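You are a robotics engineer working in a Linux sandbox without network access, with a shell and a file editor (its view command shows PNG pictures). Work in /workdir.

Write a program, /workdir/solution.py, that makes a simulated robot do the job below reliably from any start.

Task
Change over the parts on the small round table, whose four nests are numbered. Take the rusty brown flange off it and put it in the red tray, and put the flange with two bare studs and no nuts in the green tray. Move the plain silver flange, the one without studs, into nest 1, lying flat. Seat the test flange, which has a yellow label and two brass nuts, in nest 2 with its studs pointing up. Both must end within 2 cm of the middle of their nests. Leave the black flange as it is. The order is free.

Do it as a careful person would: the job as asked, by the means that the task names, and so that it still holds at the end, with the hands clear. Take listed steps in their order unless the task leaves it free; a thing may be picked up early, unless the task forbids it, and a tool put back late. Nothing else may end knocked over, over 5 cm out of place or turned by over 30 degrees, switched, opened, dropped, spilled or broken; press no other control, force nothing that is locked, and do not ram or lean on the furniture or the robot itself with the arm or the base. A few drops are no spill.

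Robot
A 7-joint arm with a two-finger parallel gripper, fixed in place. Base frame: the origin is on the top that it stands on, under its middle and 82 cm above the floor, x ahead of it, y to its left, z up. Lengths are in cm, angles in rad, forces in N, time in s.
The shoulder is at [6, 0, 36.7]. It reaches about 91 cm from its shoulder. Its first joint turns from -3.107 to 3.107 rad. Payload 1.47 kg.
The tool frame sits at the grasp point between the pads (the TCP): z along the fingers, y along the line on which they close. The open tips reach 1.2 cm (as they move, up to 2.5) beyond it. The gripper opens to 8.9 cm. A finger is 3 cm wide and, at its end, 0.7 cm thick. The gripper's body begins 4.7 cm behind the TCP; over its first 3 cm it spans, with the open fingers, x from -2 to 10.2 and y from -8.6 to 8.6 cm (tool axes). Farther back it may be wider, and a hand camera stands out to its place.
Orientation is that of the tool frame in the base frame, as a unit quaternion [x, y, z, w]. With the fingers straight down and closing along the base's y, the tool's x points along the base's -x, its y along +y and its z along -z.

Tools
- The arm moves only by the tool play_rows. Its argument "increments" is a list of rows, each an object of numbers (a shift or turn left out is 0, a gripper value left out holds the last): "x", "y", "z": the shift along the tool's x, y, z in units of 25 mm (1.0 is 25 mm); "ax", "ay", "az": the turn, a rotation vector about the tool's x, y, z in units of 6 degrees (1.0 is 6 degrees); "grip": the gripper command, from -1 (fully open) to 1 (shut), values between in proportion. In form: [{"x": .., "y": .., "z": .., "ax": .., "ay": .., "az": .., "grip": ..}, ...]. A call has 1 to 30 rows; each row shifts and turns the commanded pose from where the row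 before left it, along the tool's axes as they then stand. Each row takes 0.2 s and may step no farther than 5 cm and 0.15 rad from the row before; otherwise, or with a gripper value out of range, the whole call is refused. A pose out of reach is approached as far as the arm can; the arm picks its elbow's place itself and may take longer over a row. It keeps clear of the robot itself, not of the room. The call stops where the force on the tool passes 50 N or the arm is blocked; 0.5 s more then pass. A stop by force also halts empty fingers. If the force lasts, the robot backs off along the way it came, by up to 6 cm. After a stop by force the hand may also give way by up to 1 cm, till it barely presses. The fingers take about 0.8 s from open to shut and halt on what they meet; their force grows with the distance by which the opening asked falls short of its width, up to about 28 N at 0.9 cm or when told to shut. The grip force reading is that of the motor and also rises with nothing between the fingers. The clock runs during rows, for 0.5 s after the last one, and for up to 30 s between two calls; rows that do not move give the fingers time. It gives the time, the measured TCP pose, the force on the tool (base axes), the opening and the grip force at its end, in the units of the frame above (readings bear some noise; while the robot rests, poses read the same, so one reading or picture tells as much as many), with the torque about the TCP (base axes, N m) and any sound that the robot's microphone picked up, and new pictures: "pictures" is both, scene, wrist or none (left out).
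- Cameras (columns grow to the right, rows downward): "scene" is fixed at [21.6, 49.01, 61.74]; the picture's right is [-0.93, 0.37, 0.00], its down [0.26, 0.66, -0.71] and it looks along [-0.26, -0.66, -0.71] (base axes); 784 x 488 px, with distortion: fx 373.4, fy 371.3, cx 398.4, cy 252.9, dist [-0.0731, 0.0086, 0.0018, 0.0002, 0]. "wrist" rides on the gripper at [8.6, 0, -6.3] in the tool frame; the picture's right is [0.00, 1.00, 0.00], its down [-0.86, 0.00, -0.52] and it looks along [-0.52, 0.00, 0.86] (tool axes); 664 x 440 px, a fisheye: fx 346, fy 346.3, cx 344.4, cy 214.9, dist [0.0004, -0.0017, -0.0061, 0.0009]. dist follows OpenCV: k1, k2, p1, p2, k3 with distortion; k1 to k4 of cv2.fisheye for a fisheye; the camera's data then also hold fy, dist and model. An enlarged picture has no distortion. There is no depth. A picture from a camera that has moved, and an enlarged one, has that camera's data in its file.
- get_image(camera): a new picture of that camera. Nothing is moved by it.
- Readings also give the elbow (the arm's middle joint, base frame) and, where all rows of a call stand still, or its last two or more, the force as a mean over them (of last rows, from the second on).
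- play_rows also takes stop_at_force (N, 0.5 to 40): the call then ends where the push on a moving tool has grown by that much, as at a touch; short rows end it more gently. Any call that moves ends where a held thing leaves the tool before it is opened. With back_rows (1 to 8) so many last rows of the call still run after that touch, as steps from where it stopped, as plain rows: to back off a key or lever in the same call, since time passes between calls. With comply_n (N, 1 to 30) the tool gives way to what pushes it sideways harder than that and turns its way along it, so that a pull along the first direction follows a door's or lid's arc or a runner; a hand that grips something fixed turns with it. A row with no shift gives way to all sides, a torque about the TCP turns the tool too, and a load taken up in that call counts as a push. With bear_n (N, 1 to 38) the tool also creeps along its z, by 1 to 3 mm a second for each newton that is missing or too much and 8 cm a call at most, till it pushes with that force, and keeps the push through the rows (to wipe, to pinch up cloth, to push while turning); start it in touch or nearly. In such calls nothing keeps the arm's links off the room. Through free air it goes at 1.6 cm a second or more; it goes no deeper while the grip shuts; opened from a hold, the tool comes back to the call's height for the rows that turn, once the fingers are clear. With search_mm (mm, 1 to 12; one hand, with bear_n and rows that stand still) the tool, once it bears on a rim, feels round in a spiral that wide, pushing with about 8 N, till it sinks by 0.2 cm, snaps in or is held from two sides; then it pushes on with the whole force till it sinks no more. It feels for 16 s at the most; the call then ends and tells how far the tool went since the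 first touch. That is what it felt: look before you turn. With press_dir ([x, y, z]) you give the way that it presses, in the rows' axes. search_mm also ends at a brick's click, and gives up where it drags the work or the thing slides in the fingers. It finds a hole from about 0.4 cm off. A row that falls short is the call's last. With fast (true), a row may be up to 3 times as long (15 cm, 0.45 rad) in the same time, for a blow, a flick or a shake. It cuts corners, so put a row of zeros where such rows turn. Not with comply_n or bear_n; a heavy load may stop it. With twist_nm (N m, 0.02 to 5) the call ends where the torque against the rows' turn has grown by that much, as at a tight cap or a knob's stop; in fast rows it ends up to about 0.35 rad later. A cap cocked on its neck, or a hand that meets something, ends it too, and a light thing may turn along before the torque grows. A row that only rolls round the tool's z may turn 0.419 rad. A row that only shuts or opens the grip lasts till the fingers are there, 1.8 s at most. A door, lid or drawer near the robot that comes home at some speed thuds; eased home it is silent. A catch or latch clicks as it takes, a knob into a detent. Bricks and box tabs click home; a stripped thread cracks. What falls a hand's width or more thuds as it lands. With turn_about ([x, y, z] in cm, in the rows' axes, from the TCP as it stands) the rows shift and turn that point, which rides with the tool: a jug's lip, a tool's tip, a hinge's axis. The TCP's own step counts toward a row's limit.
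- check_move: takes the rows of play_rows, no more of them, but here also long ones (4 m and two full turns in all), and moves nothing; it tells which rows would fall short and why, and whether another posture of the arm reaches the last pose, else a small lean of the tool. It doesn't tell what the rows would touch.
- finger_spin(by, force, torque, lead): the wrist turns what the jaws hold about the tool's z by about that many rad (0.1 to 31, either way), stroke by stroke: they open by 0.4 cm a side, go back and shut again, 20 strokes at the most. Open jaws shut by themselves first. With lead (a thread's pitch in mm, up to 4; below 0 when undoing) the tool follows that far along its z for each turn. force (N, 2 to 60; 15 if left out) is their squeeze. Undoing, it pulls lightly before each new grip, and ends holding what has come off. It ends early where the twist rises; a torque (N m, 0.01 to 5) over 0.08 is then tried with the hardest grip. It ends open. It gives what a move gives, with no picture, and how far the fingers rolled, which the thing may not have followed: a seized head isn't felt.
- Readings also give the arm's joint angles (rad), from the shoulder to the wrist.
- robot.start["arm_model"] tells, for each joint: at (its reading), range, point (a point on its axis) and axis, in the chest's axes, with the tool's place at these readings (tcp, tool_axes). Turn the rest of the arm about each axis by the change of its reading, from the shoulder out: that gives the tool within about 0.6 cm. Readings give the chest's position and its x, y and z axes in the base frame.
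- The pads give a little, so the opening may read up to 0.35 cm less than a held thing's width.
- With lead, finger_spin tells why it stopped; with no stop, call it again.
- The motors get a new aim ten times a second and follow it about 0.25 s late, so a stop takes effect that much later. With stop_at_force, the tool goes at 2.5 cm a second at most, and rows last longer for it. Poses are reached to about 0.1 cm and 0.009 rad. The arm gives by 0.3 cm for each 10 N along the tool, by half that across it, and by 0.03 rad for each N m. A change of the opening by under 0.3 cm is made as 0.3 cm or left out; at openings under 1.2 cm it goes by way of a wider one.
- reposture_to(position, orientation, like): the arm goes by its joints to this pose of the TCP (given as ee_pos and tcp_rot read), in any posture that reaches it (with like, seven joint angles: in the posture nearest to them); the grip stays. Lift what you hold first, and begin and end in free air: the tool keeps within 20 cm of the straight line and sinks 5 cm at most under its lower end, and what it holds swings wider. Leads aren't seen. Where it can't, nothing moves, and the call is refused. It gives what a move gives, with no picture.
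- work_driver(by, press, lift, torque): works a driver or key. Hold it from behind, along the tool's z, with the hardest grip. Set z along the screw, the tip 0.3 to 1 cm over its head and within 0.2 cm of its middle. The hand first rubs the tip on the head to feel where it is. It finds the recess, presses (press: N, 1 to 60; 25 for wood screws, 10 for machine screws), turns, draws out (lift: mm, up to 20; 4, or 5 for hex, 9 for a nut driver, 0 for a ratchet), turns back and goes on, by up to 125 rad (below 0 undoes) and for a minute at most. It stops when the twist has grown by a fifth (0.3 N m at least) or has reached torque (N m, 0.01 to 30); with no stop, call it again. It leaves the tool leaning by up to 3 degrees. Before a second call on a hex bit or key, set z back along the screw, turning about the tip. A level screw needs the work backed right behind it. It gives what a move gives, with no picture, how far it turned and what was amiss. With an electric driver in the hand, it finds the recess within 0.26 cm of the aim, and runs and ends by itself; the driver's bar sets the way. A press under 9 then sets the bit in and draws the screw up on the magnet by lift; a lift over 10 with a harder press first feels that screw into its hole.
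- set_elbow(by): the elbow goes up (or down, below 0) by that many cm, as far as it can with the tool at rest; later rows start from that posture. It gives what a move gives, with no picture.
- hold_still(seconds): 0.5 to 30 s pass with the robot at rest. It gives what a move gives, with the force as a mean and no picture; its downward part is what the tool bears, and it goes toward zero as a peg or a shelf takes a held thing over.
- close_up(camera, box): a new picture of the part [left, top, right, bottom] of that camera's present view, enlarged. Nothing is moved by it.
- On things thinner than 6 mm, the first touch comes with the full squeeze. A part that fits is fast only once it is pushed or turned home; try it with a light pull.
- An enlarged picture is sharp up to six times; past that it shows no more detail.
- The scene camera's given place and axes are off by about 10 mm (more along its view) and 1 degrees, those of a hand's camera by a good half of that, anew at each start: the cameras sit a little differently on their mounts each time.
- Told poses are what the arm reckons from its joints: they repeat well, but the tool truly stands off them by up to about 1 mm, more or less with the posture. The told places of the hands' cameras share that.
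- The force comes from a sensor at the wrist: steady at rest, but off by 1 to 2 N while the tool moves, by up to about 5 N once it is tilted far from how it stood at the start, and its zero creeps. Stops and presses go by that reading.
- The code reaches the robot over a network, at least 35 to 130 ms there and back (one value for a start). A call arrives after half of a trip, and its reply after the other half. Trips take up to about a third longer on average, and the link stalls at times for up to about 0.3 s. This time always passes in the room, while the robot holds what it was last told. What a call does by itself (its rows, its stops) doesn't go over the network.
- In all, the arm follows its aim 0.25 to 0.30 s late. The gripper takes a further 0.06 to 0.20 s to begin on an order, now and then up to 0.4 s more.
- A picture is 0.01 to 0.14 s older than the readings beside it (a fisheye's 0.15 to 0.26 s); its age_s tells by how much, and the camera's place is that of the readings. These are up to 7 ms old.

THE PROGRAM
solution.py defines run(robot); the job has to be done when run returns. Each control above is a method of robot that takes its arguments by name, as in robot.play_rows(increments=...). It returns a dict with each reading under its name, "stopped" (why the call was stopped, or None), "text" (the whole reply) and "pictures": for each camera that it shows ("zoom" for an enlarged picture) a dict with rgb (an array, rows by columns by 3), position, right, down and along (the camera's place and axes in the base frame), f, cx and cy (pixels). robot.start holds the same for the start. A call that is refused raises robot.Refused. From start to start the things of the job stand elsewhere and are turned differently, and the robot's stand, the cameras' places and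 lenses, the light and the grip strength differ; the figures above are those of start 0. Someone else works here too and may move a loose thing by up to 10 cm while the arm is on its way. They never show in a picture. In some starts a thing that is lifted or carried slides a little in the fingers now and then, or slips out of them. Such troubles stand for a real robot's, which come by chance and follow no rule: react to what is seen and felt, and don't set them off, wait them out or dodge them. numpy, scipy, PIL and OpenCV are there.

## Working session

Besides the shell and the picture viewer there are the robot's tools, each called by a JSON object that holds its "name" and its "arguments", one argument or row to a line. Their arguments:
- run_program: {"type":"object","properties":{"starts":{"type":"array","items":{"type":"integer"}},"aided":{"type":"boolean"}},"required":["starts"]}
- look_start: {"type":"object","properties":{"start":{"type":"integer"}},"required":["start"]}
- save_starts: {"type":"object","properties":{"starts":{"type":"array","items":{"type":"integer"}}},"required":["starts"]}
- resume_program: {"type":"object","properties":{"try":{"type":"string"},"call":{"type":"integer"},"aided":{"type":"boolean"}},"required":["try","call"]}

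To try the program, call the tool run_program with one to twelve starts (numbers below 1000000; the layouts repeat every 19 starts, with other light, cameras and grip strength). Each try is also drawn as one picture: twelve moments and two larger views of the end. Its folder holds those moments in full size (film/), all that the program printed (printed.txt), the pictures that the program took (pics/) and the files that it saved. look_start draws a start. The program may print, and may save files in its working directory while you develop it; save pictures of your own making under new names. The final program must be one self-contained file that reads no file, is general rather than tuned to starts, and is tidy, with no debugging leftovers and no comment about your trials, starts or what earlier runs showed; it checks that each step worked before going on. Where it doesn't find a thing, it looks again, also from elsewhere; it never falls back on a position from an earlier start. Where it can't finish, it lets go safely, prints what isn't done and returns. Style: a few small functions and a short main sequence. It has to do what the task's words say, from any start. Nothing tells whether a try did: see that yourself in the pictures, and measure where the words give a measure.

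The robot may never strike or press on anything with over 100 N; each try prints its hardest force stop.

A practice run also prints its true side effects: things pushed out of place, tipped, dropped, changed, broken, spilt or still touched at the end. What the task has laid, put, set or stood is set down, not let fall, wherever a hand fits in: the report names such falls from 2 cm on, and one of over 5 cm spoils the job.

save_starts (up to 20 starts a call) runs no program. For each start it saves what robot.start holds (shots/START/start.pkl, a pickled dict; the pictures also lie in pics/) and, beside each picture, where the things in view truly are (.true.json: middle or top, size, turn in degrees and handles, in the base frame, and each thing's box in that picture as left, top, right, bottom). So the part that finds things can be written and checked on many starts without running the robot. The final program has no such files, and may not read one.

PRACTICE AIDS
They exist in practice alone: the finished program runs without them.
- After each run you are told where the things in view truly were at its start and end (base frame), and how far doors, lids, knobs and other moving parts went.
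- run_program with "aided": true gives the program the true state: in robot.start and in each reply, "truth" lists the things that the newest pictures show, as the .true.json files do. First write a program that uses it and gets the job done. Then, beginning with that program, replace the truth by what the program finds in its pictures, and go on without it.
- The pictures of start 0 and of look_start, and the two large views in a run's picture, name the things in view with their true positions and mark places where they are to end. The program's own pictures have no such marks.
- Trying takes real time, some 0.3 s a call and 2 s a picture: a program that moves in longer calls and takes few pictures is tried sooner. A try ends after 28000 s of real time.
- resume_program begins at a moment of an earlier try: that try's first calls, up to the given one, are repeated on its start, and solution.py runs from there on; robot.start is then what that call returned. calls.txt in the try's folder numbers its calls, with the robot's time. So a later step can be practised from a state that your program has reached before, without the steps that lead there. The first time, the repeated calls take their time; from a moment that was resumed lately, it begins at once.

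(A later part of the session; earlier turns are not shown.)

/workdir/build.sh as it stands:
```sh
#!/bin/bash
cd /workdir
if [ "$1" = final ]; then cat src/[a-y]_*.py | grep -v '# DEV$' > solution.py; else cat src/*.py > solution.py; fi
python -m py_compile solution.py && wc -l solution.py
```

```bash
cd /workdir; cat src/d_things.py src/e_scene.py
```

```text
def tray_in(view, name, white, near, size):
    """The pose of a tray, found by its colour, and how fully it shows."""
    length, width, height = TRAYS[name]
    r, g, b = np.moveaxis((cv2.GaussianBlur(view.rgb, None, 1) + 6.0) / white, -1, 0)
    mask = r > 1.6 * np.maximum(g, b) if name == "red tray" else g > 1.25 * np.maximum(r, b)
    view = View({**view.picture, "rgb": cv2.GaussianBlur(255 * np.dstack(3 * [mask]).astype("u1"), None, 1.5)}, view.mount)
    bench, walls = grid(size, size, 1) + [*near[:2], height / 2], rectangle(length - 0.3, width - 0.3, 0.5)
    middle = bench.reshape(-1, 3)[cv2.blur(view.sample(bench)[..., 0], (21, 21), borderType=cv2.BORDER_CONSTANT).argmax()]

    def edges(eye):
        return silhouette(walls, height, eye)

    def score(pose):
        return view.support(edges, pose, 2.5) * view.sample(apply(pose, grid(length, width, 1))).mean() / 255

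    rims = matches(view, walls, [*middle[:2], height], 20, yaws(180, 4), 5)
    best = max((refine([view], edges, raised(rim, -height), [2, 2, 1e-3, 1e-4, 1e-4, 0.1], (8, 6, 4, 3, 2)) for rim in rims), key=score)
    return best, score(best)


def flange_score(views, pose):
    """The share of a flange's edges that show at this pose, in the two best views."""
    return np.mean(sorted(view.support(flange_edges, pose, 1.5) for view in views)[-2:])


def flange_near(views, start):
    """The pose of a flange that lies about at start."""
    leans = [(0, 0, 0), (0.1, 0, 0), (-0.1, 0, 0), (0, 0.07, 0), (0, -0.07, 0)]
    return max((refine(views, flange_edges, start @ frame(rotvec=lean), [1, 1, 0.15, 0.1, 0.1, 0.1]) for lean in leans),
               key=lambda pose: flange_score(views, pose))


def slanted_flanges(view, centre, size):
    """Poses at which the picture may show a flange that lies any way up, about at the height of centre."""
    eye = view.pose[:3, 3]
    towards = frame(rotvec=Rotation.align_vectors([eye - centre], [UP])[0].as_rotvec())
    turns = np.vstack([towards @ side @ frame(rotvec=(0, lean, 0)) @ inv(side) @ yaws(180, 8)
                       for lean, step in ((0, 180), (0.5, 30), (0.75, 20), (0.95, 15), (1.12, 12)) for side in yaws(180, step)])
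    for top in matches(view, FLANGE, centre, size, turns, 3, 0.4):
        sight = unit(eye - top[:3, 3])
        turn = Rotation.align_vectors([sight], [eye - centre])[0] * Rotation.from_matrix(top[:3, :3])
        mirrored = Rotation.from_rotvec(np.pi * sight) * turn * Rotation.from_rotvec(np.pi * UP)
        for rotation in (turn, mirrored):
            start = frame(top[:3, 3], rotation.as_rotvec()) @ flat(z=-THICK)
            pose = refine([view], flange_edges, start, [2, 2, 2, 0.2, 0.2, 0.2], (6, 5, 4, 3, 3, 2, 2))
            if flange_score([view], pose) > 0.35:
                yield pose


def looks_of(view, flange, white):
    """How yellow, how rusty and how dark a flange looks, and how much more like one with studs than one with holes."""
    def tints(points):
        return np.log((view.sample(apply(flange, points[None, :, 0] + THICK * UP))[0] + 8.0) / (white + 8)).T

    r, g, b = tints(np.vstack([circle(2.9, step=0.1), *[circle(0.9, stud, 0.1) for stud in STUDS]]))
    return (np.mean((g - b > 0.25) & (g - b > abs(r - g)) & (r - g > -0.15)), np.percentile(r - g, 75), np.median(tints(circle(1.3))[1]) - np.median(g),
            view.support(stud_edges, flange, 2) - 0.5 * view.support(hole_edges, flange))


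def name_of(views, flange, white):
    """Tells the flanges apart by their looks; None if in doubt."""
    views = sorted(views, key=lambda view: flange_score([view], flange))[-2:]
    yellow, rust, darkness, studs = np.mean([looks_of(view, flange, white) for view in views], 0)
    if yellow > 0.07:
        return "test flange"
    if rust > 0.125:
        return "rusty flange"
    if studs > 0.25:
        return "bare-studded flange"
    if darkness > 0.5:
        return "black flange"
    return "plain flange" if studs < -0.1 and darkness < 0.2 else None


def likelihood(views, name, flange):
    """How likely a flange lies this way up: studs show where they face the camera, and do not go into the bench."""
    if name not in STUDDED:
        return flange[2, 2]
    shown = [view.support(stud_edges, flange, 2) - 0.22 for view in views if view.eye(flange)[2] > 0]
    return max(shown, default=0) - (apply(flange, SHANKS)[:, 2].min() < -1)


def held_flange(view, tool, hold):
    """The pose of the flange between the fingers, where it may have slid or swung round the line of the grip."""
    pads, best = tool @ frame((0, 0, hold[2, 3])), (None, 0)
    for swing, turn in itertools.product((0, 0.2, -0.2, 0.45, -0.45, 0.8, -0.8, 1.3, -1.3), (0, 0.2, -0.2)):
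        start = pads @ frame(rotvec=(0, swing, 0)) @ inv(pads) @ tool @ hold @ flat(yaw=turn)
        pose = refine([view], flange_edges, start, [0.7, 0.3, 0.3, 0.05, 0.15, 0.15], (12, 8, 6, 4, 3, 2, 1.5, 1.5))
        best = max(best, (pose, view.support(flange_edges, pose, 2)), key=lambda fit: fit[1])
        if best[1] > 0.55:
            break
    return best


class Scene:
    """What is known so far: the table's pose and colour, the poses of trays and flanges by name, and the mishaps."""

    def __init__(self):
        self.table, self.white, self.things = None, None, {}
        self.handled, self.fallen, self.failed_grasps = set(), set(), []

    def floor_at(self, point):
        """The height of the surface under this point."""
        boxes = [(flat(), BASE_PLATE), *[(self.table, box) for box in EQUIPMENT], (self.table, (*GREY_TRAY[:4], TRAY_FLOOR)),
                 *[(self.things[name], (0, 0, *TRAYS[name][:2], TRAY_FLOOR)) for name in TRAYS if name in self.things]]
        floors = [box[4] for base, box in boxes if (2 * abs(apply(inv(base), [point])[0, :2] - box[:2]) < box[2:4]).all()]
        floors += [0, TABLE_Z * (norm(point[:2] - self.table[:2, 3]) < TABLE_R)]
        return max(floor for floor in floors if floor < max(point[2], 0) + 0.6)

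    def obstacles(self, above=-1, without=None):
        """Points on all that the hand must keep clear of."""
        parts = [slab(*BASE_PLATE), wall(rectangle(*BASE_PLATE[2:4], 1.5), [*BASE_PLATE[:2], 7.5])[:80],
                 circle(3, POLE, 1)[:, 0], circle(7, SHOULDER, 1.5)[:, 0]]
        if self.table is not None:
            parts.append(apply(self.table, FIXTURES))
        for name, pose in self.things.items():
            if name in TRAYS:
                length, width, height = TRAYS[name]
                parts.append(apply(pose, wall(rectangle(length - 0.5, width - 0.5, 1), height * UP)))
            elif name != without:
                parts.append(apply(pose, body(name)[::2]))
        points = np.vstack(parts)
        return points[points[:, 2] > above]

    def note_flanges(self, views, near, size):
        """Notes the flanges that lie about level within a square round near, and gives their names."""
        starts = [raised(top, -THICK) for view in views for floor in (0, TABLE_Z)
                  for top in matches(view, FLANGE, [*near[:2], floor + 0.2 + THICK], size, yaws(180, 5), 6)
                  if view.support(flange_edges, raised(top, -THICK), 3) > 0.4]
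        found = {}
        for pose in sorted((flange_near(views, start) for start in starts), key=lambda pose: -flange_score(views, pose)):
            if flange_score(views, pose) > 0.48 and slant(pose) < 0.2 and all(apart(pose, new) > 2 for new in found.values()):
                found.setdefault(name_of(views, pose, self.white), pose)
        found.pop(None, None)
        self.things = {name: pose for name, pose in self.things.items()
                       if name in TRAYS or all(apart(pose, new) > 0.6 for new in found.values())} | found
        return list(found)

    def note_fallen(self, name, views, near, size):
        """Notes a flange that may lie any way up and on anything, as the one that is none of the others."""
        others = [(pose, flange_score(views, flange_near(views, pose))) for other, pose in self.things.items()
                  if other not in (name, *TRAYS)]
        poses = [refine(views, flange_edges, start, [2, 2, 2, 0.2, 0.2, 0.2], (12, 8, 6, 4, 3, 2, 1.5, 1.5))
                 for view in views for z in (2, 5, 8, 11) for start in slanted_flanges(view, [*near[:2], z], size)]
        poses = [pose for pose in poses if flange_score(views, pose) > 0.4 and apply(pose, PLATE)[:, 2].min() > -0.7
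                 and all(apart(pose, other) > 3.5 or flange_score(views, pose) > score + 0.1 for other, score in others)]
        if not poses:
            return False
        pose = max(poses, key=lambda pose: flange_score(views, pose))
        print("   fallen", round(flange_score(views, pose), 2), np.round([*pose[:3, 3], np.degrees(slant(pose))], 1))  # DEV
        self.things[name] = max(pose, pose @ flat(z=THICK) @ DOWN, key=lambda way_up: likelihood(views, name, way_up))
        return True

    def note(self, name, views, near, size):
        """Notes where the named thing shows in these views, and tells how well it does, from 0 to 1."""
        if name in TRAYS:
            pose, score = tray_in(views[0], name, self.white, near, size)
            if score > 0.08:
                self.things[name] = pose
            return score * (score > 0.08)
        return float(name in self.note_flanges(views, near, size) or name in self.handled and self.note_fallen(name, views, near, size))
```

```bash
cd /workdir; cat src/f_plan.py src/g_arm.py
```

```text
# ---------------------------------------------------------------- planning

def reachable(poses):
    back = SHOULDER - poses[..., :3, 3] + TOOL_LENGTH * poses[..., :3, 2]
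    axial = (back * poses[..., :3, 2]).sum(-1)
    span = np.hypot(axial, np.sqrt((back ** 2).sum(-1) - axial ** 2) - WRIST_OFFSET)
    return (span < UPPER_ARM + FOREARM - 0.6) & (span > 14) & (abs(wrap(heading(poses) - bearing(poses))) < 2.4)


def clearance(poses, points, boxes):
    """For each pose, about how far the boxes stay from the points; a gap below counts threefold."""
    places = poses[:, :2, 3]
    points = points[((points[:, :2] > places.min(0) - 22) & (points[:, :2] < places.max(0) + 22)).all(1)]
    x, y, z = np.moveaxis(apply(inv(poses).astype("f4"), points.astype("f4")), -1, 0)
    return np.min([np.maximum.reduce([x0 - x, x - x1, y0 - y, y - y1, 3 * (z - z1)]).min(-1, initial=9)
                   for x0, x1, y0, y1, z1 in boxes.astype("f4")], 0)


def lowest(poses, boxes):
    return apply(poses, np.vstack([boxes[:, [x, y, 4]] for x in (0, 1) for y in (2, 3)]))[..., 2].min(-1)


def strain(poses):
    """A cost for each tool pose: low with the hand pointing down and the wrist straight, infinite out of reach."""
    cost = 3 * slant(poses) + 0.1 * wrap(heading(poses) - bearing(poses)) ** 2
    return np.where(reachable(poses) & (poses[:, 2, 2] < -0.55), cost, np.inf)


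def crowding(pose, points, boxes):
    gap = clearance(pose[None], points, boxes)[0]
    return 10 * max(0.6 - gap, 0) ** 2 + 15 * (gap < 0.05) if gap > -0.8 else np.inf


def cheapest(costs, extra, limit=np.inf):
    """The index and the total of the least sum of a cost and extra(index, what it may add), which is slow."""
    best = None
    for i in np.argsort(costs):
        if costs[i] >= limit:
            break
        total = costs[i] + extra(i, limit - costs[i])
        if total < limit:
            best, limit = i, total - 0.05
    return best, np.inf if best is None else limit


def viewpoint(scene, target, distance, side):
    """A tool pose that has the target in the middle of the hand camera's picture, or None."""
    poses = np.array([flat(*target, bearing(frame(target))) @ frame(rotvec=(0, -tilt, 0)) @ flat(yaw=side) @ DOWN
                      @ frame(distance * np.array([0.42, 0, -0.91]) - CAMERA) for tilt in np.radians([0, -10, -20, *range(5, 80, 5)])])
    free = reachable(poses) & (clearance(poses, scene.obstacles(), hand()) > 2) & (norm((poses[:, :3, 3] - SHOULDER)[:, :2], axis=1) > 17)
    return poses[free.argmax()] if free.any() else None


def pinches(name):
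    """Pairs of points on the flange that the pads can close on, each with a cost."""
    for turn in np.radians([0, -9, 9, -18, 18, -26, 26]):
        yield apply(flat(z=THICK / 2, yaw=turn), [[0, -BODY_R, 0], [0, BODY_R, 0]]), 0.5 * abs(turn)
    for turn in yaws(360, 22.5):
        x, y, _ = apply(inv(turn), OUTLINE[:, 0]).T
        rim, bore = x[abs(y) < PAD].max(), np.sqrt(BORE_R ** 2 - PAD ** 2)
        yield apply(turn, [[bore, 0, THICK / 2], [rim, 0, THICK / 2]]), max(3, 2.5 * (rim - bore) - 3)
        yield apply(turn, [[rim - 0.5, 0, 0], [rim - 0.5, 0, THICK]]), 3
    for stud, turn in itertools.product(STUDS[:2 * (name in STUDDED)], yaws(180, 30)):
        yield apply(turn, [[0, -STUD_R, 2.9], [0, STUD_R, 2.9]]) + stud, 4


def grasps(flange, pinch, floor):
    """Tool poses that close on the pinch, reaching as far past it as the floor allows, with a cost for each."""
    ends = apply(flange, pinch)
    y, width = unit(ends[1] - ends[0]), norm(ends[1] - ends[0])
    x = unit(np.cross(UP, y) + [1e-6, 0, 0])
    middle = frame(ends.mean(0))
    middle[:3, :3] = np.transpose([x, y, np.cross(x, y)])
    poses = middle @ APPROACHES @ flat(z=-tip(width))
    poses, aside = np.vstack([poses, poses]), np.tile(norm(APPROACHES[:, :3, 3], axis=1), 2)
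    room = lowest(poses, hand(width)) - floor - np.repeat([-0.1, BLOCK_HEIGHT + 0.02], len(APPROACHES))
    depth = np.minimum(room / np.maximum(-poses[:, 2, 2], 0.1), 1.3)
    poses[:, :3, 3] += depth[:, None] * poses[:, :3, 2]
    cost = strain(poses) + 0.3 * aside ** 2 + 10 * np.maximum(0.65 - depth, 0) ** 2 + 0.3 * (1.3 - depth)
    if BORE_R / 2 < width < 2 * BODY_R - 0.1:
        cost += 12 * slant(inv(flange) @ poses)
    return [(pose, width, c) for pose, c in zip(poses[depth > -0.1], cost[depth > -0.1]) if c < np.inf]


def spots(scene, name):
    """Level poses for the flange, with the cost of each and of each cm that it would fall there. Besides its goal
    there are stops where it is taken afresh: the hub, for a deeper hold before a high carry, and the open bench."""
    def open_places(base, box, floor, step):
        places = apply(base, slab(*box[:4], 0, step)) * [1, 1, 0] + floor * UP
        room = KDTree(scene.obstacles(floor + 0.1, name)[:, :2]).query(places[:, :2])[0]
        return [(frame(place) @ turn, 0.1 * max(10 - gap, 0) ** 2) for place, gap in zip(places, room) if gap > 6.6 for turn in TURNS]

    def room_at(pose):
        return KDTree(scene.obstacles(TABLE_Z + BLOCK_HEIGHT + 0.05, name)).query(apply(pose, PLATE))[0].min()

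    goal, here = JOBS[name], scene.things[name]
    if goal in NESTS:
        seat = scene.table @ nest(NESTS[goal])
        options = [(seat @ flat(z=z, yaw=yaw), 2 * z, 8) for z in (0, 0.55) for yaw in (0, np.pi) if room_at(seat) > 0.45]
    else:
        box = (0, 0, TRAYS[goal][0] - 14, TRAYS[goal][1] - 14)
        options = [(pose, cost, 1) for pose, cost in open_places(scene.things[goal], box, TRAY_FLOOR, 2)]
    if not options:
        raise DeadEnd(f"there is no room in {goal}")
    hub = raised(scene.table, HUB_HEIGHT)
    if goal in TRAYS and 1 < apart(here, hub) < TABLE_R:
        options += [(pose, -4, 1) for pose in hub @ TURNS if room_at(pose) > 1]
    options += [(pose, 8 + 2 * cost + 0.06 * apart(pose, here) + 0.3 * max(abs(norm((pose[:3, 3] - SHOULDER)[:2]) - 50) - 24, 0), 1)
                for pose, cost in open_places(scene.table, BENCH, 0, 4) if scene.floor_at(pose[:3, 3]) == 0]
    return [np.array(column) for column in zip(*options)]


def placing(scene, name, width, hold, options, limit=np.inf):
    """The best pose in which to let go of the flange, and its cost. It leans where the hand can't lay it flat."""
    (places, costs, care), boxes, axis = options, hand(width), unit(np.cross(UP, inv(hold)[:3, 2]))
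    poses, totals, points = [], [], scene.obstacles(without=name)
    for lean in (0, 0.35, 0.7, 1.05, 2.4)[:1 + 4 * (abs(hold[2, 2]) < 0.99 or hold[2, 2] > 0)]:
        turn = frame(rotvec=lean * axis)
        rest = raised(turn, -min(apply(turn, BULK)[:, 2].min(), lowest(turn @ inv(hold), boxes)))
        poses.append(places @ rest)
        totals.append(costs + care * (rest[2, 3] + 2 * (width < 1.5)) + lean ** 3 + strain(poses[-1] @ inv(hold)))
    poses = np.vstack(poses)

    def crowded(i, _):
        return crowding(poses[i] @ inv(hold), points[points[:, 2] > places[i % len(places), 2, 3] + 0.1], boxes)

    best, cost = cheapest(np.concatenate(totals), crowded, limit)
    return None if best is None else poses[best], cost


def picking(scene, name):
    """The tool pose and width of the grasp that best suits both the flange's place and its goal."""
    flange, options = scene.things[name], spots(scene, name)
    floor = scene.floor_at(flange[:3, 3])
    points, own = scene.obstacles(floor + 0.1, name), apply(flange, body(name))
    poses, widths, costs = map(np.array, zip(*[(pose, width, cost + more) for pinch, more in pinches(name)
                                               for pose, width, cost in grasps(flange, pinch, floor)], (flange, 1, np.inf)))
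    for failed in scene.failed_grasps:
        costs += 4 * (abs(poses - failed)[:, :3] < [0.2, 0.2, 0.2, 0.8]).all((1, 2))

    def rest(i, limit):
        boxes = hand(widths[i])
        cost = crowding(poses[i], points, boxes) if clearance(poses[i][None], own, boxes)[0] > -0.15 else np.inf
        return cost + placing(scene, name, widths[i], inv(poses[i]) @ flange, options, limit - cost)[1] if cost < limit else np.inf

    best, total = cheapest(costs, rest)
    print(f"   grasp cost {total:.1f}", None if best is None else (round(widths[best], 1), round(costs[best], 1), np.round([*poses[best][:3, 3], np.degrees(wrap(heading(poses[best]) - bearing(poses[best]))), *np.degrees(np.arcsin(poses[best][2, :2]))], 1)))  # DEV
    if best is None:
        raise DeadEnd(f"the hand can't get at the {name}")
    return poses[best], widths[best]


def way_out(tool, points, boxes):
    """The tool pose just above this one from which hand and flange can go straight up, clear of overhangs."""
    shifts = np.array([flat(*shift) for shift in slab(0, 0, 16, 16, 0.8, 1)])
    gap = np.min([clearance(raised(shifts @ tool, height), points, boxes) for height in (0, 3, 6)], 0)
    cost = norm(shifts[:, :2, 3], axis=1) + 8 * np.maximum(0.8 - gap, 0) + 99 * ~reachable(shifts @ tool)
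    return shifts[cost.argmin()] @ tool


def line(start, goal, step):
    turn = Rotation.from_matrix(start[:3, :3].T @ goal[:3, :3]).as_rotvec()
    count = int(max(apart(start, goal) / step, norm(turn) / 0.13)) + 1
    return [frame((goal - start)[:3, 3] * part) @ start @ frame(rotvec=turn * part) for part in np.linspace(0, 1, count + 1)[1:]]


def arc(start, goal):
    """A way round the robot."""
    def polar(pose):
        local = inv(flat(*SHOULDER, bearing(pose))) @ pose @ DOWN
        return np.r_[bearing(pose), local[:3, 3], Rotation.from_matrix(local[:3, :3]).as_rotvec()]

    a, b = polar(start), polar(goal)
    swing = abs(b[0] - a[0])
    count = int(max((swing * max(a[1], b[1]) + norm((b - a)[1:4])) / 4.2, (swing + norm((b - a)[4:])) / 0.128)) + 1
    return [flat(*SHOULDER, q[0]) @ frame(q[1:4], q[4:]) @ DOWN for q in np.linspace(a, b, count + 1)[1:]]


def route(start, goal, points, boxes):
    """A short straight way if that is free, else one up, across and down, everywhere as low as is safe."""
    def safe_lift(pose):
        poses = LIFTS @ pose
        cost = np.maximum(1.5 - clearance(raised(poses, -2), points, boxes), 0) + 5 * ~reachable(poses)
        return LIFTS[np.argmin(cost + 0.01 * LIFTS[:, 2, 3]), 2, 3]

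    direct = line(start, goal, 2)
    if len(direct) < 10 and clearance(raised(np.array(direct), -0.6), points, boxes).min() > 0.5:
        return direct
    ends = [raised(pose, max(CRUISE - lowest(pose, boxes), 0)) for pose in (start, goal)]
    across = [ends[0], *arc(*ends)]
    way = [start, *map(raised, across, maximum_filter1d([safe_lift(pose) for pose in across], 3)), goal]
    return [pose for leg in itertools.pairwise(way) for pose in line(*leg, 4.6)]


# ---------------------------------------------------------------- moving

class Arm:
    """The robot. width is that of the present grasp, hold the pose of the gripped flange in the tool frame, or None."""

    def __init__(self, robot):
        self.robot, self.state, self.mount, self.width, self.hold = robot, robot.start, np.eye(4), 2 * BODY_R, None

    @property
    def pose(self):
        return frame(self.state["ee_pos"], Rotation.from_quat(self.state["tcp_rot"]).as_rotvec())

    def gripping(self):
        return -0.45 < self.state["opening"] - self.width < 0.7

    def twisted(self):
        return (np.abs(self.state["joint angles"][0:5:2]) > [2.4, 1.7, 1.7]).any()

    def play(self, poses, **options):
        rows = []
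        for a, b in itertools.pairwise([self.pose, *poses, *[poses[-1]] * 3]):
            step = inv(a) @ b
            turn = Rotation.from_matrix(step[:3, :3]).as_rotvec(degrees=True) / 6
            rows.append(dict(zip(("x", "y", "z", "ax", "ay", "az"), map(float, [*step[:3, 3] / 2.5, *turn]))))
        for first in range(0, len(rows), 30):
            self.state = self.robot.play_rows(increments=rows[first:first + 30], **options)
            if self.hold is not None and ("left the tool" in (self.state["stopped"] or "") or not self.gripping()):
                self.hold = None
                raise Trouble("the flange slipped out")
            if self.state["stopped"] or "out of reach" in self.state["text"]:
                break

    def follow(self, poses):
        self.play(poses)
        if self.state["stopped"] or apart(self.pose, poses[-1]) > 0.7:
            raise Trouble(self.state["stopped"] or "the arm fell short")

    def feel(self, goal, step=2.0, force=4):
        """Goes straight towards goal till it touches something, and tells how far short it stopped."""
        self.play(line(self.pose, goal, step), stop_at_force=force)
        return apart(self.pose, goal)

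    def grip(self, opening):
        if abs(opening - self.state["opening"]) > 0.25:
            self.state = self.robot.play_rows(increments=[{"grip": float(np.clip(1 - opening / 4.45, -1, 1))}])

    def release(self):
        self.hold = None
        self.grip(self.width + SLACK)
        self.feel(self.pose @ flat(z=-5), force=10)

    def unwind(self):
        """Goes up and into the posture in which the whole arm stands in one upright plane."""
        self.play(line(self.pose, raised(self.pose, max(36 - self.pose[2, 3], 0)), 3))
        turn = float(bearing(self.pose))
        goal = flat(*SHOULDER[:2], 40, turn) @ flat(40) @ DOWN
        self.state = self.robot.reposture_to(position=goal[:3, 3].tolist(), like=[turn, -0.27, 0, 2.11, 0, 1.3, 0],
                                             orientation=Rotation.from_matrix(goal[:3, :3]).as_quat().tolist())

    def look(self, table=None):
        return View(self.robot.get_image(camera="wrist")["pictures"]["wrist"], self.mount, table)
```

```bash
cd /workdir; cat src/h_job.py src/z_debug.py src/zz_opts.py; cat lg.sh
```

```text
# ---------------------------------------------------------------- the job

def travel(arm, scene, goal, without=None):
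    arm.follow(route(arm.pose, goal, scene.obstacles(without=without), hand(arm.width, arm.hold)))


def look_at(arm, scene, target, distance, sides=(0,)):
    """Pictures of the target from above, turned to these sides, as far as the hand can go there."""
    views = []
    for pose in (viewpoint(scene, target, distance, side) for side in sides):
        if pose is not None:
            if arm.hold is None and arm.twisted():
                arm.unwind()
            travel(arm, scene, pose)
            if arm.hold is None:
                arm.width = 2 * BODY_R
                arm.grip(arm.width + SLACK)
            views.append(arm.look(scene.table))
    return views


def glimpses(arm, scene):
    """The pictures from the start, then new ones from high up all round."""
    yield from map(View, arm.robot.start["pictures"].values())
    for turn in (0, 0.8, -0.8, 1.6, -1.6):
        yield from look_at(arm, scene, (flat(*SHOULDER[:2], TABLE_Z, turn) @ flat(48))[:3, 3], 58)


def find_table(arm, scene):
    """Finds the table, calibrates the hand camera on it, reads its numbers and notes what else shows."""
    for table, score in (table_in(view, (30, 0), 170) for view in glimpses(arm, scene)):
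        if score < 0.35:
            continue
        views, outward = [], flat(yaw=bearing(table))[:3, 0]
        for distance, side in ((38, 0), (28, -1.3), (28, 1.3)):
            views += look_at(arm, scene, [*table[:2, 3], TABLE_Z] + 5 * side * outward, distance, [side])
        fits = [table_in(view, table[:3, 3], 20) for view in views]
        fits = [(view, pose) for view, (pose, score) in zip(views, fits) if score > 0.35]
        if len(fits) > 1:
            break
    else:
        raise DeadEnd("the round table is nowhere to be seen")
    views, poses = zip(*fits)
    arm.mount, table = calibrate(views, poses)
    views = [View(view.picture, arm.mount) for view in views]
    scene.table = max(table @ yaws(360, 90), key=lambda pose: legibility(views, pose))
    scene.white = np.median(views[0].sample(apply(table, grid(26, 26, 0.5))), (0, 1))
    for view, name in itertools.product(views[::-1], (*TRAYS, "test flange")):
        scene.note(name, [view], table[:3, 3], 110)
    scene.note_flanges(views, table[:3, 3], 40)


def find(arm, scene, name):
    """Looks for a tray or flange where it was last seen, then all round, and gives the close views that show it."""
    close, sides = (42, [0]) if name in TRAYS else (24, [-1.1, 1.1])
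    last = scene.things.get(name, scene.table)[:3, 3]
    looks = [(last, close, sides), (last, close + 6, [2.1, 0, -2.1][:2 * len(sides) - 1])] * (name in scene.things)
    sweep = sorted(apply(scene.table, LOOKOUTS), key=lambda place: norm(place - last))
    for target, distance, turns in looks + [(place, 45, [0]) for place in sweep]:
        for _ in range(3):
            views = look_at(arm, scene, target, distance, turns)
            score = scene.note(name, views, target, 1.5 * distance) if views else 0
            if not score:
                break
            seen = scene.things[name][:3, 3]
            if score > 0.4 and distance <= close + 6 and norm(seen - target) < close / 4:
                return views
            target, distance, turns = (seen, close, sides) if distance > close + 6 else (seen, distance, turns)
    raise DeadEnd(f"the {name} is nowhere to be seen within reach")


def inspect_goal(arm, scene, goal):
    if goal in TRAYS:
        find(arm, scene, goal)
    else:
        middle = (scene.table @ nest(NESTS[goal]))[:3, 3]
        scene.note_flanges(look_at(arm, scene, middle, 26), middle, 30)


def pick(arm, scene, name):
    """Takes the flange, after a last look at it from just above, and lifts it clear."""
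    flange, (grasp, arm.width) = scene.things[name], picking(scene, name)
    scene.failed_grasps.append(grasp)
    scene.handled.add(name)
    arm.grip(arm.width + SLACK)
    travel(arm, scene, grasp @ flat(z=-7))
    blocked, view = arm.feel(grasp @ flat(z=-1.3)) > 0.3, arm.look(scene.table)
    if abs(view.eye(flange)[2]) > 5 and not view.hidden(apply(flange, PLATE)).any():
        seen = flange_near([view], flange)
        if flange_score([view], seen) < 0.3 or apart(seen, flange) > 0.6 or abs(seen[:3, 0] @ flange[:3, 1]) > 0.08:
            raise Trouble(f"the {name} is no longer where it was")
    if blocked or arm.feel(grasp, 0.25) > 0.25:
        raise Trouble("the hand touched something on its way down")
    arm.grip(arm.width - SQUEEZE)
    if not arm.gripping():
        raise Trouble(f"the fingers missed the {name}")
    scene.failed_grasps.pop()
    arm.hold = inv(arm.pose) @ flange


def lift(arm, scene, name):
    """Takes the held flange off what it lay on, and out from under any overhang."""
    clear = way_out(arm.pose, scene.obstacles(scene.things[name][2, 3] + 1.6, name), hand(arm.width, arm.hold))
    for pose in (raised(arm.pose, 0.8), raised(clear, 0.5)):
        arm.feel(pose, force=15)


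def check_hold(arm):
    """Measures how the flange sits in the fingers now, unless it is seen edge-on, and gives the picture."""
    view = arm.look()
    flange, score = held_flange(view, arm.pose, arm.hold)
    if score > 0.4 and abs(view.eye(flange)[2]) > 3:
        arm.hold = inv(arm.pose) @ flange
    return view


def lower(arm, scene, name):
    """Carries the held flange to just above its place, looking at it on the way; None where that is blocked."""
    def target():
        check_hold(arm)
        spot = placing(scene, name, arm.width, arm.hold, spots(scene, name))[0]
        if spot is None:
            raise Trouble(f"there is no way to set the {name} down")
        return spot

    spot, rim = target(), TRAYS[JOBS[name]][2] if JOBS[name] in TRAYS else 0
    hover = 1.8 if apart(arm.pose @ arm.hold, spot) < 17 else max(STUD_TOP, rim - spot[2, 3]) + 0.5
    travel(arm, scene, raised(spot @ inv(arm.hold), hover), name)
    spot = target()
    down = spot @ inv(arm.hold)
    if apart(arm.pose, down) > arm.pose[2, 3] - down[2, 3] + 0.3:
        travel(arm, scene, raised(down, arm.pose[2, 3] - down[2, 3]), name)
    return spot if arm.feel(raised(down, 1.2)) < 0.5 else None


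def place(arm, scene, name):
    """Sets the held flange down by feel, after a last look at how it stands to the table."""
    for _ in range(3):
        spot = lower(arm, scene, name)
        if spot is not None:
            break
        inspect_goal(arm, scene, JOBS[name])
    else:
        raise Trouble(f"something is in the way at {JOBS[name]}")
    view = check_hold(arm)
    if spot[2, 3] > TABLE_Z - 0.1:
        spot = refine([view], table_edges, scene.table, [0.1, 0.1, 1e-3, 1e-4, 1e-4, 0.01]) @ inv(scene.table) @ spot
    arm.feel(raised(spot @ inv(arm.hold), 1), 0.5)
    arm.feel(raised(arm.pose, -2), 0.12, 3)
    (scene.fallen.add if slant(spot) > 0.1 else scene.fallen.discard)(name)
    scene.things[name] = spot
    arm.release()


def is_done(arm, scene, name):
    """Looks whether the flange lies in its tray, or flat between the blocks of its nest."""
    if name in scene.fallen:
        return False
    goal, views = JOBS[name], find(arm, scene, name)
    if goal in TRAYS:
        find(arm, scene, goal)
        x, y, z = (inv(scene.things[goal]) @ scene.things[name])[:3, 3]
        return bool(abs(x) < TRAYS[goal][0] / 2 - 3 and abs(y) < TRAYS[goal][1] / 2 - 3 and z < 1.5)
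    table = refine(views, table_edges, scene.table, [0.1, 0.1, 1e-3, 1e-4, 1e-4, 0.01])
    seat = inv(table @ nest(NESTS[goal])) @ scene.things[name]
    print("   seat", np.round([*seat[:3, 3], np.degrees(np.arcsin(seat[1, 0])), np.degrees(np.arccos(seat[2, 2]))], 2))  # DEV
    return bool(norm(seat[:2, 3]) < 0.6 and abs(seat[1, 0]) < 0.13 and seat[2, 3] < 0.25 and seat[2, 2] > np.cos(0.045))


def transfer(arm, scene, name):
    """Moves one flange to its goal, or to a better place to take it from; if that fails, puts it back."""
    inspect_goal(arm, scene, JOBS[name])
    find(arm, scene, name)
    pick(arm, scene, name)
    origin = arm.pose
    try:
        lift(arm, scene, name)
        place(arm, scene, name)
    except Trouble:
        scene.fallen.add(name)
        if arm.hold is not None:
            with contextlib.suppress(Trouble):
                travel(arm, scene, raised(origin, 2), name)
        scene.things[name] = flat(*arm.pose[:2, 3], scene.floor_at(arm.pose[:3, 3]))
        raise
    return is_done(arm, scene, name)


def let_go(arm):
    """Sets down whatever is still held, opens the hand and takes it up out of the way."""
    if arm.hold is not None:
        with contextlib.suppress(Trouble):
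            arm.feel(raised(arm.pose, -arm.pose[2, 3]), 0.5, 3)
    arm.release()
    arm.unwind()


def attempt(tries, step, arm, *arguments):
    """Runs a step till it works, letting go after any trouble, and tells whether it did."""
    for _ in range(tries):
        try:
            if step(arm, *arguments) is not False:
                return True
        except (Trouble, arm.robot.Refused) as trouble:
            print(f"Trouble: {trouble}")
            let_go(arm)
            if isinstance(trouble, DeadEnd):
                break
    return False


def run(robot):
    arm, scene, undone = Arm(robot), Scene(), list(JOBS)
    arm.unwind()
    for _ in range(2 * attempt(2, find_table, arm, scene)):
        for name in undone:
            attempt(12, transfer, arm, scene, name)
        undone = [name for name in JOBS if not attempt(1, is_done, arm, scene, name)]
        if not undone:
            break
    arm.unwind()
    print("\n".join(f"Not done: the {name} has not been set down in {JOBS[name]}." for name in undone) or "All four flanges are in place.")


# ---- development logging (not part of the final program)
import pickle, sys, io, builtins, traceback
_LOG, _TXT, _ARM = [], [], []
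_print = builtins.print
def print(*a):
    line = f"{_ARM[0].state['time'] if _ARM else 0:5.0f} " + " ".join(map(str, a))
    _TXT.append(line)
    if not line[6:].startswith(" "): _print(line[:170])
def _wrap(name, show=None):
    f = globals()[name]
    def g(*a, **k):
        _TXT.append(f"{_ARM[0].state['time'] if _ARM else 0:5.0f} > {name} {[x for x in a if isinstance(x, str)]}")
        r = f(*a, **k)
        if show: print("   ", name, show(r, a))
        return r
    globals()[name] = g
def _p(p): return np.round([*p[:3, 3], np.degrees(heading(p)), np.degrees(np.arccos(np.clip(abs(p[2, 2]), 0, 1)))], 2).tolist()
_wrap("find", lambda r, a: _p(a[1].things[a[2]])); _wrap("pick"); _wrap("lift"); _wrap("place"); _wrap("let_go")
_wrap("is_done", lambda r, a: r)
_wrap("check_hold", lambda r, a: (_p(a[0].hold), a[0].state["opening"], a[0].state["force"]))
_wrap("find_table", lambda r, a: (_p(a[1].table), a[0].mount[:3, 3].round(2), {k: _p(v) for k, v in a[1].things.items()}))
_init, _play, _feel = Arm.__init__, Arm.play, Arm.feel
def _i(self, robot): _init(self, robot); _ARM.append(self)
def _look(self, table=None):
    r = self.robot.get_image(camera="wrist"); fr = sys._getframe(1); names = []
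    while fr and len(names) < 6: names.append(fr.f_code.co_name); fr = fr.f_back
    pic = dict(r["pictures"]["wrist"]); v = View(dict(pic), self.mount, table)
    pic["rgb"] = cv2.imencode(".png", pic["rgb"])[1]
    tag = "<".join(n for n in names if n not in ("g", "<genexpr>", "attempt", "look_at", "run", "_run"))
    _LOG.append(dict(tag=tag, pic=pic, truth=r.get("truth"), pose=self.pose, mount=self.mount, hold=self.hold, time=self.state["time"]))
    _TXT.append(f"{self.state['time']:5.0f}   pic {len(_LOG) - 1} {tag} {_p(self.pose)} elbow {self.state['elbow']} J {np.round(self.state['joint angles'], 1).tolist()}")
    return v
def _pl(self, poses, **o):
    try: _play(self, poses, **o)
    finally:
        s = self.state
        if (s["stopped"] and "as much as was asked" not in s["stopped"]) or "reach" in s["text"]:
            print("!", s["stopped"], [l for l in s["text"].split("\n") if "reach" in l], s["ee_pos"], s["force"], s["joint angles"])
def _f(self, goal, *a, **k):
    r = _feel(self, goal, *a, **k)
    if r > 0.12: print("    felt short", round(r, 2), self.state["ee_pos"], self.state["force"])
    return r
Arm.__init__, Arm.look, Arm.play, Arm.feel = _i, _look, _pl, _f

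# dev experiments, switched by /workdir/src/zz_opts.py
_OPT = dict(drop=0, kinds=None, seed=0)
_rng = np.random.default_rng(0)
_travel0, _pinches0 = travel, pinches
def travel(arm, scene, goal, without=None):
    if arm.hold is not None and without and _OPT["drop"] and _DROPS.get(without, 0) < _OPT["drop"] and without in _OPT.get("who", JOBS) and apart(arm.pose, goal) > 12:
        _DROPS[without] = _DROPS.get(without, 0) + 1
        r = route(arm.pose, goal, scene.obstacles(without=without), hand(arm.width, arm.hold))
        rng = np.random.default_rng(int(abs(arm.pose[:3, 3]).sum() * 1e4) + _OPT["seed"])
        R = np.array(r); c = (R @ arm.hold)[:, :3, 3]
        pts = scene.obstacles(without=without)
        rough = np.array([np.ptp([scene.floor_at(p + d) for d in ([0,0,0],[4,0,0],[-4,0,0],[0,4,0],[0,-4,0])]) > 1 or
                          ((norm(pts[:, :2] - p[:2], axis=1) < 4) & (pts[:, 2] > scene.floor_at(p) + 1.5)).any() for p in c])
        k = rng.choice(np.flatnonzero(rough)) if rough.any() else rng.integers(len(r))
        arm.follow(r[:k + 1] + [flat(*rng.uniform(-1.5, 1.5, 2)) @ r[k]])
        arm.grip(arm.width + SLACK); arm.hold = None
        print("test drop of", without, "at", arm.pose[:3, 3].round(1))
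        raise Trouble("test drop")
    _travel0(arm, scene, goal, without)
_DROPS = {}
def pinches(name):
    for pinch, cost in _pinches0(name):
        w = norm(pinch[0] - pinch[1]); kind = "width" if w > 7 else "face" if w < .7 else "stud" if w < .9 else "end" if w > 4 else "wall"
        yield pinch, cost - 5 * (kind == (_OPT["kinds"] or {}).get(name))
_run = run
def run(robot):
    try: _run(robot)
    except Exception: print(traceback.format_exc()[-600:]); _print(traceback.format_exc()[-900:])
    finally:
        pickle.dump(_LOG, open("log.pkl", "wb")); open("log.txt", "w").write("\n".join(_TXT))
#!/bin/bash
# condensed log
grep -v "pic \| > \(find\|check_hold\|is_done\|lift\|let_go\|place\|pick\)" /workdir/runs/$1/log.txt | sed 's/np.float64//g; s/array//g; s/  */ /g' | cut -c1-${2:-130}
```

```bash
cd /workdir; ./build.sh; ls runs | tail -30
```

```text
1087 solution.py
003_start0
004_start0
005_start35
006_start0
006_start10
006_start3
006_start7
007_start0
007_start7
008_start10
008_start3
009_start1
009_start10
009_start3
009_start6
010_start13
010_start15
010_start16
011_start2
011_start34
011_start4
011_start5
011_start8
011_start9
012_start11
012_start12
012_start14
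012_start17
012_start18
012_start8
```

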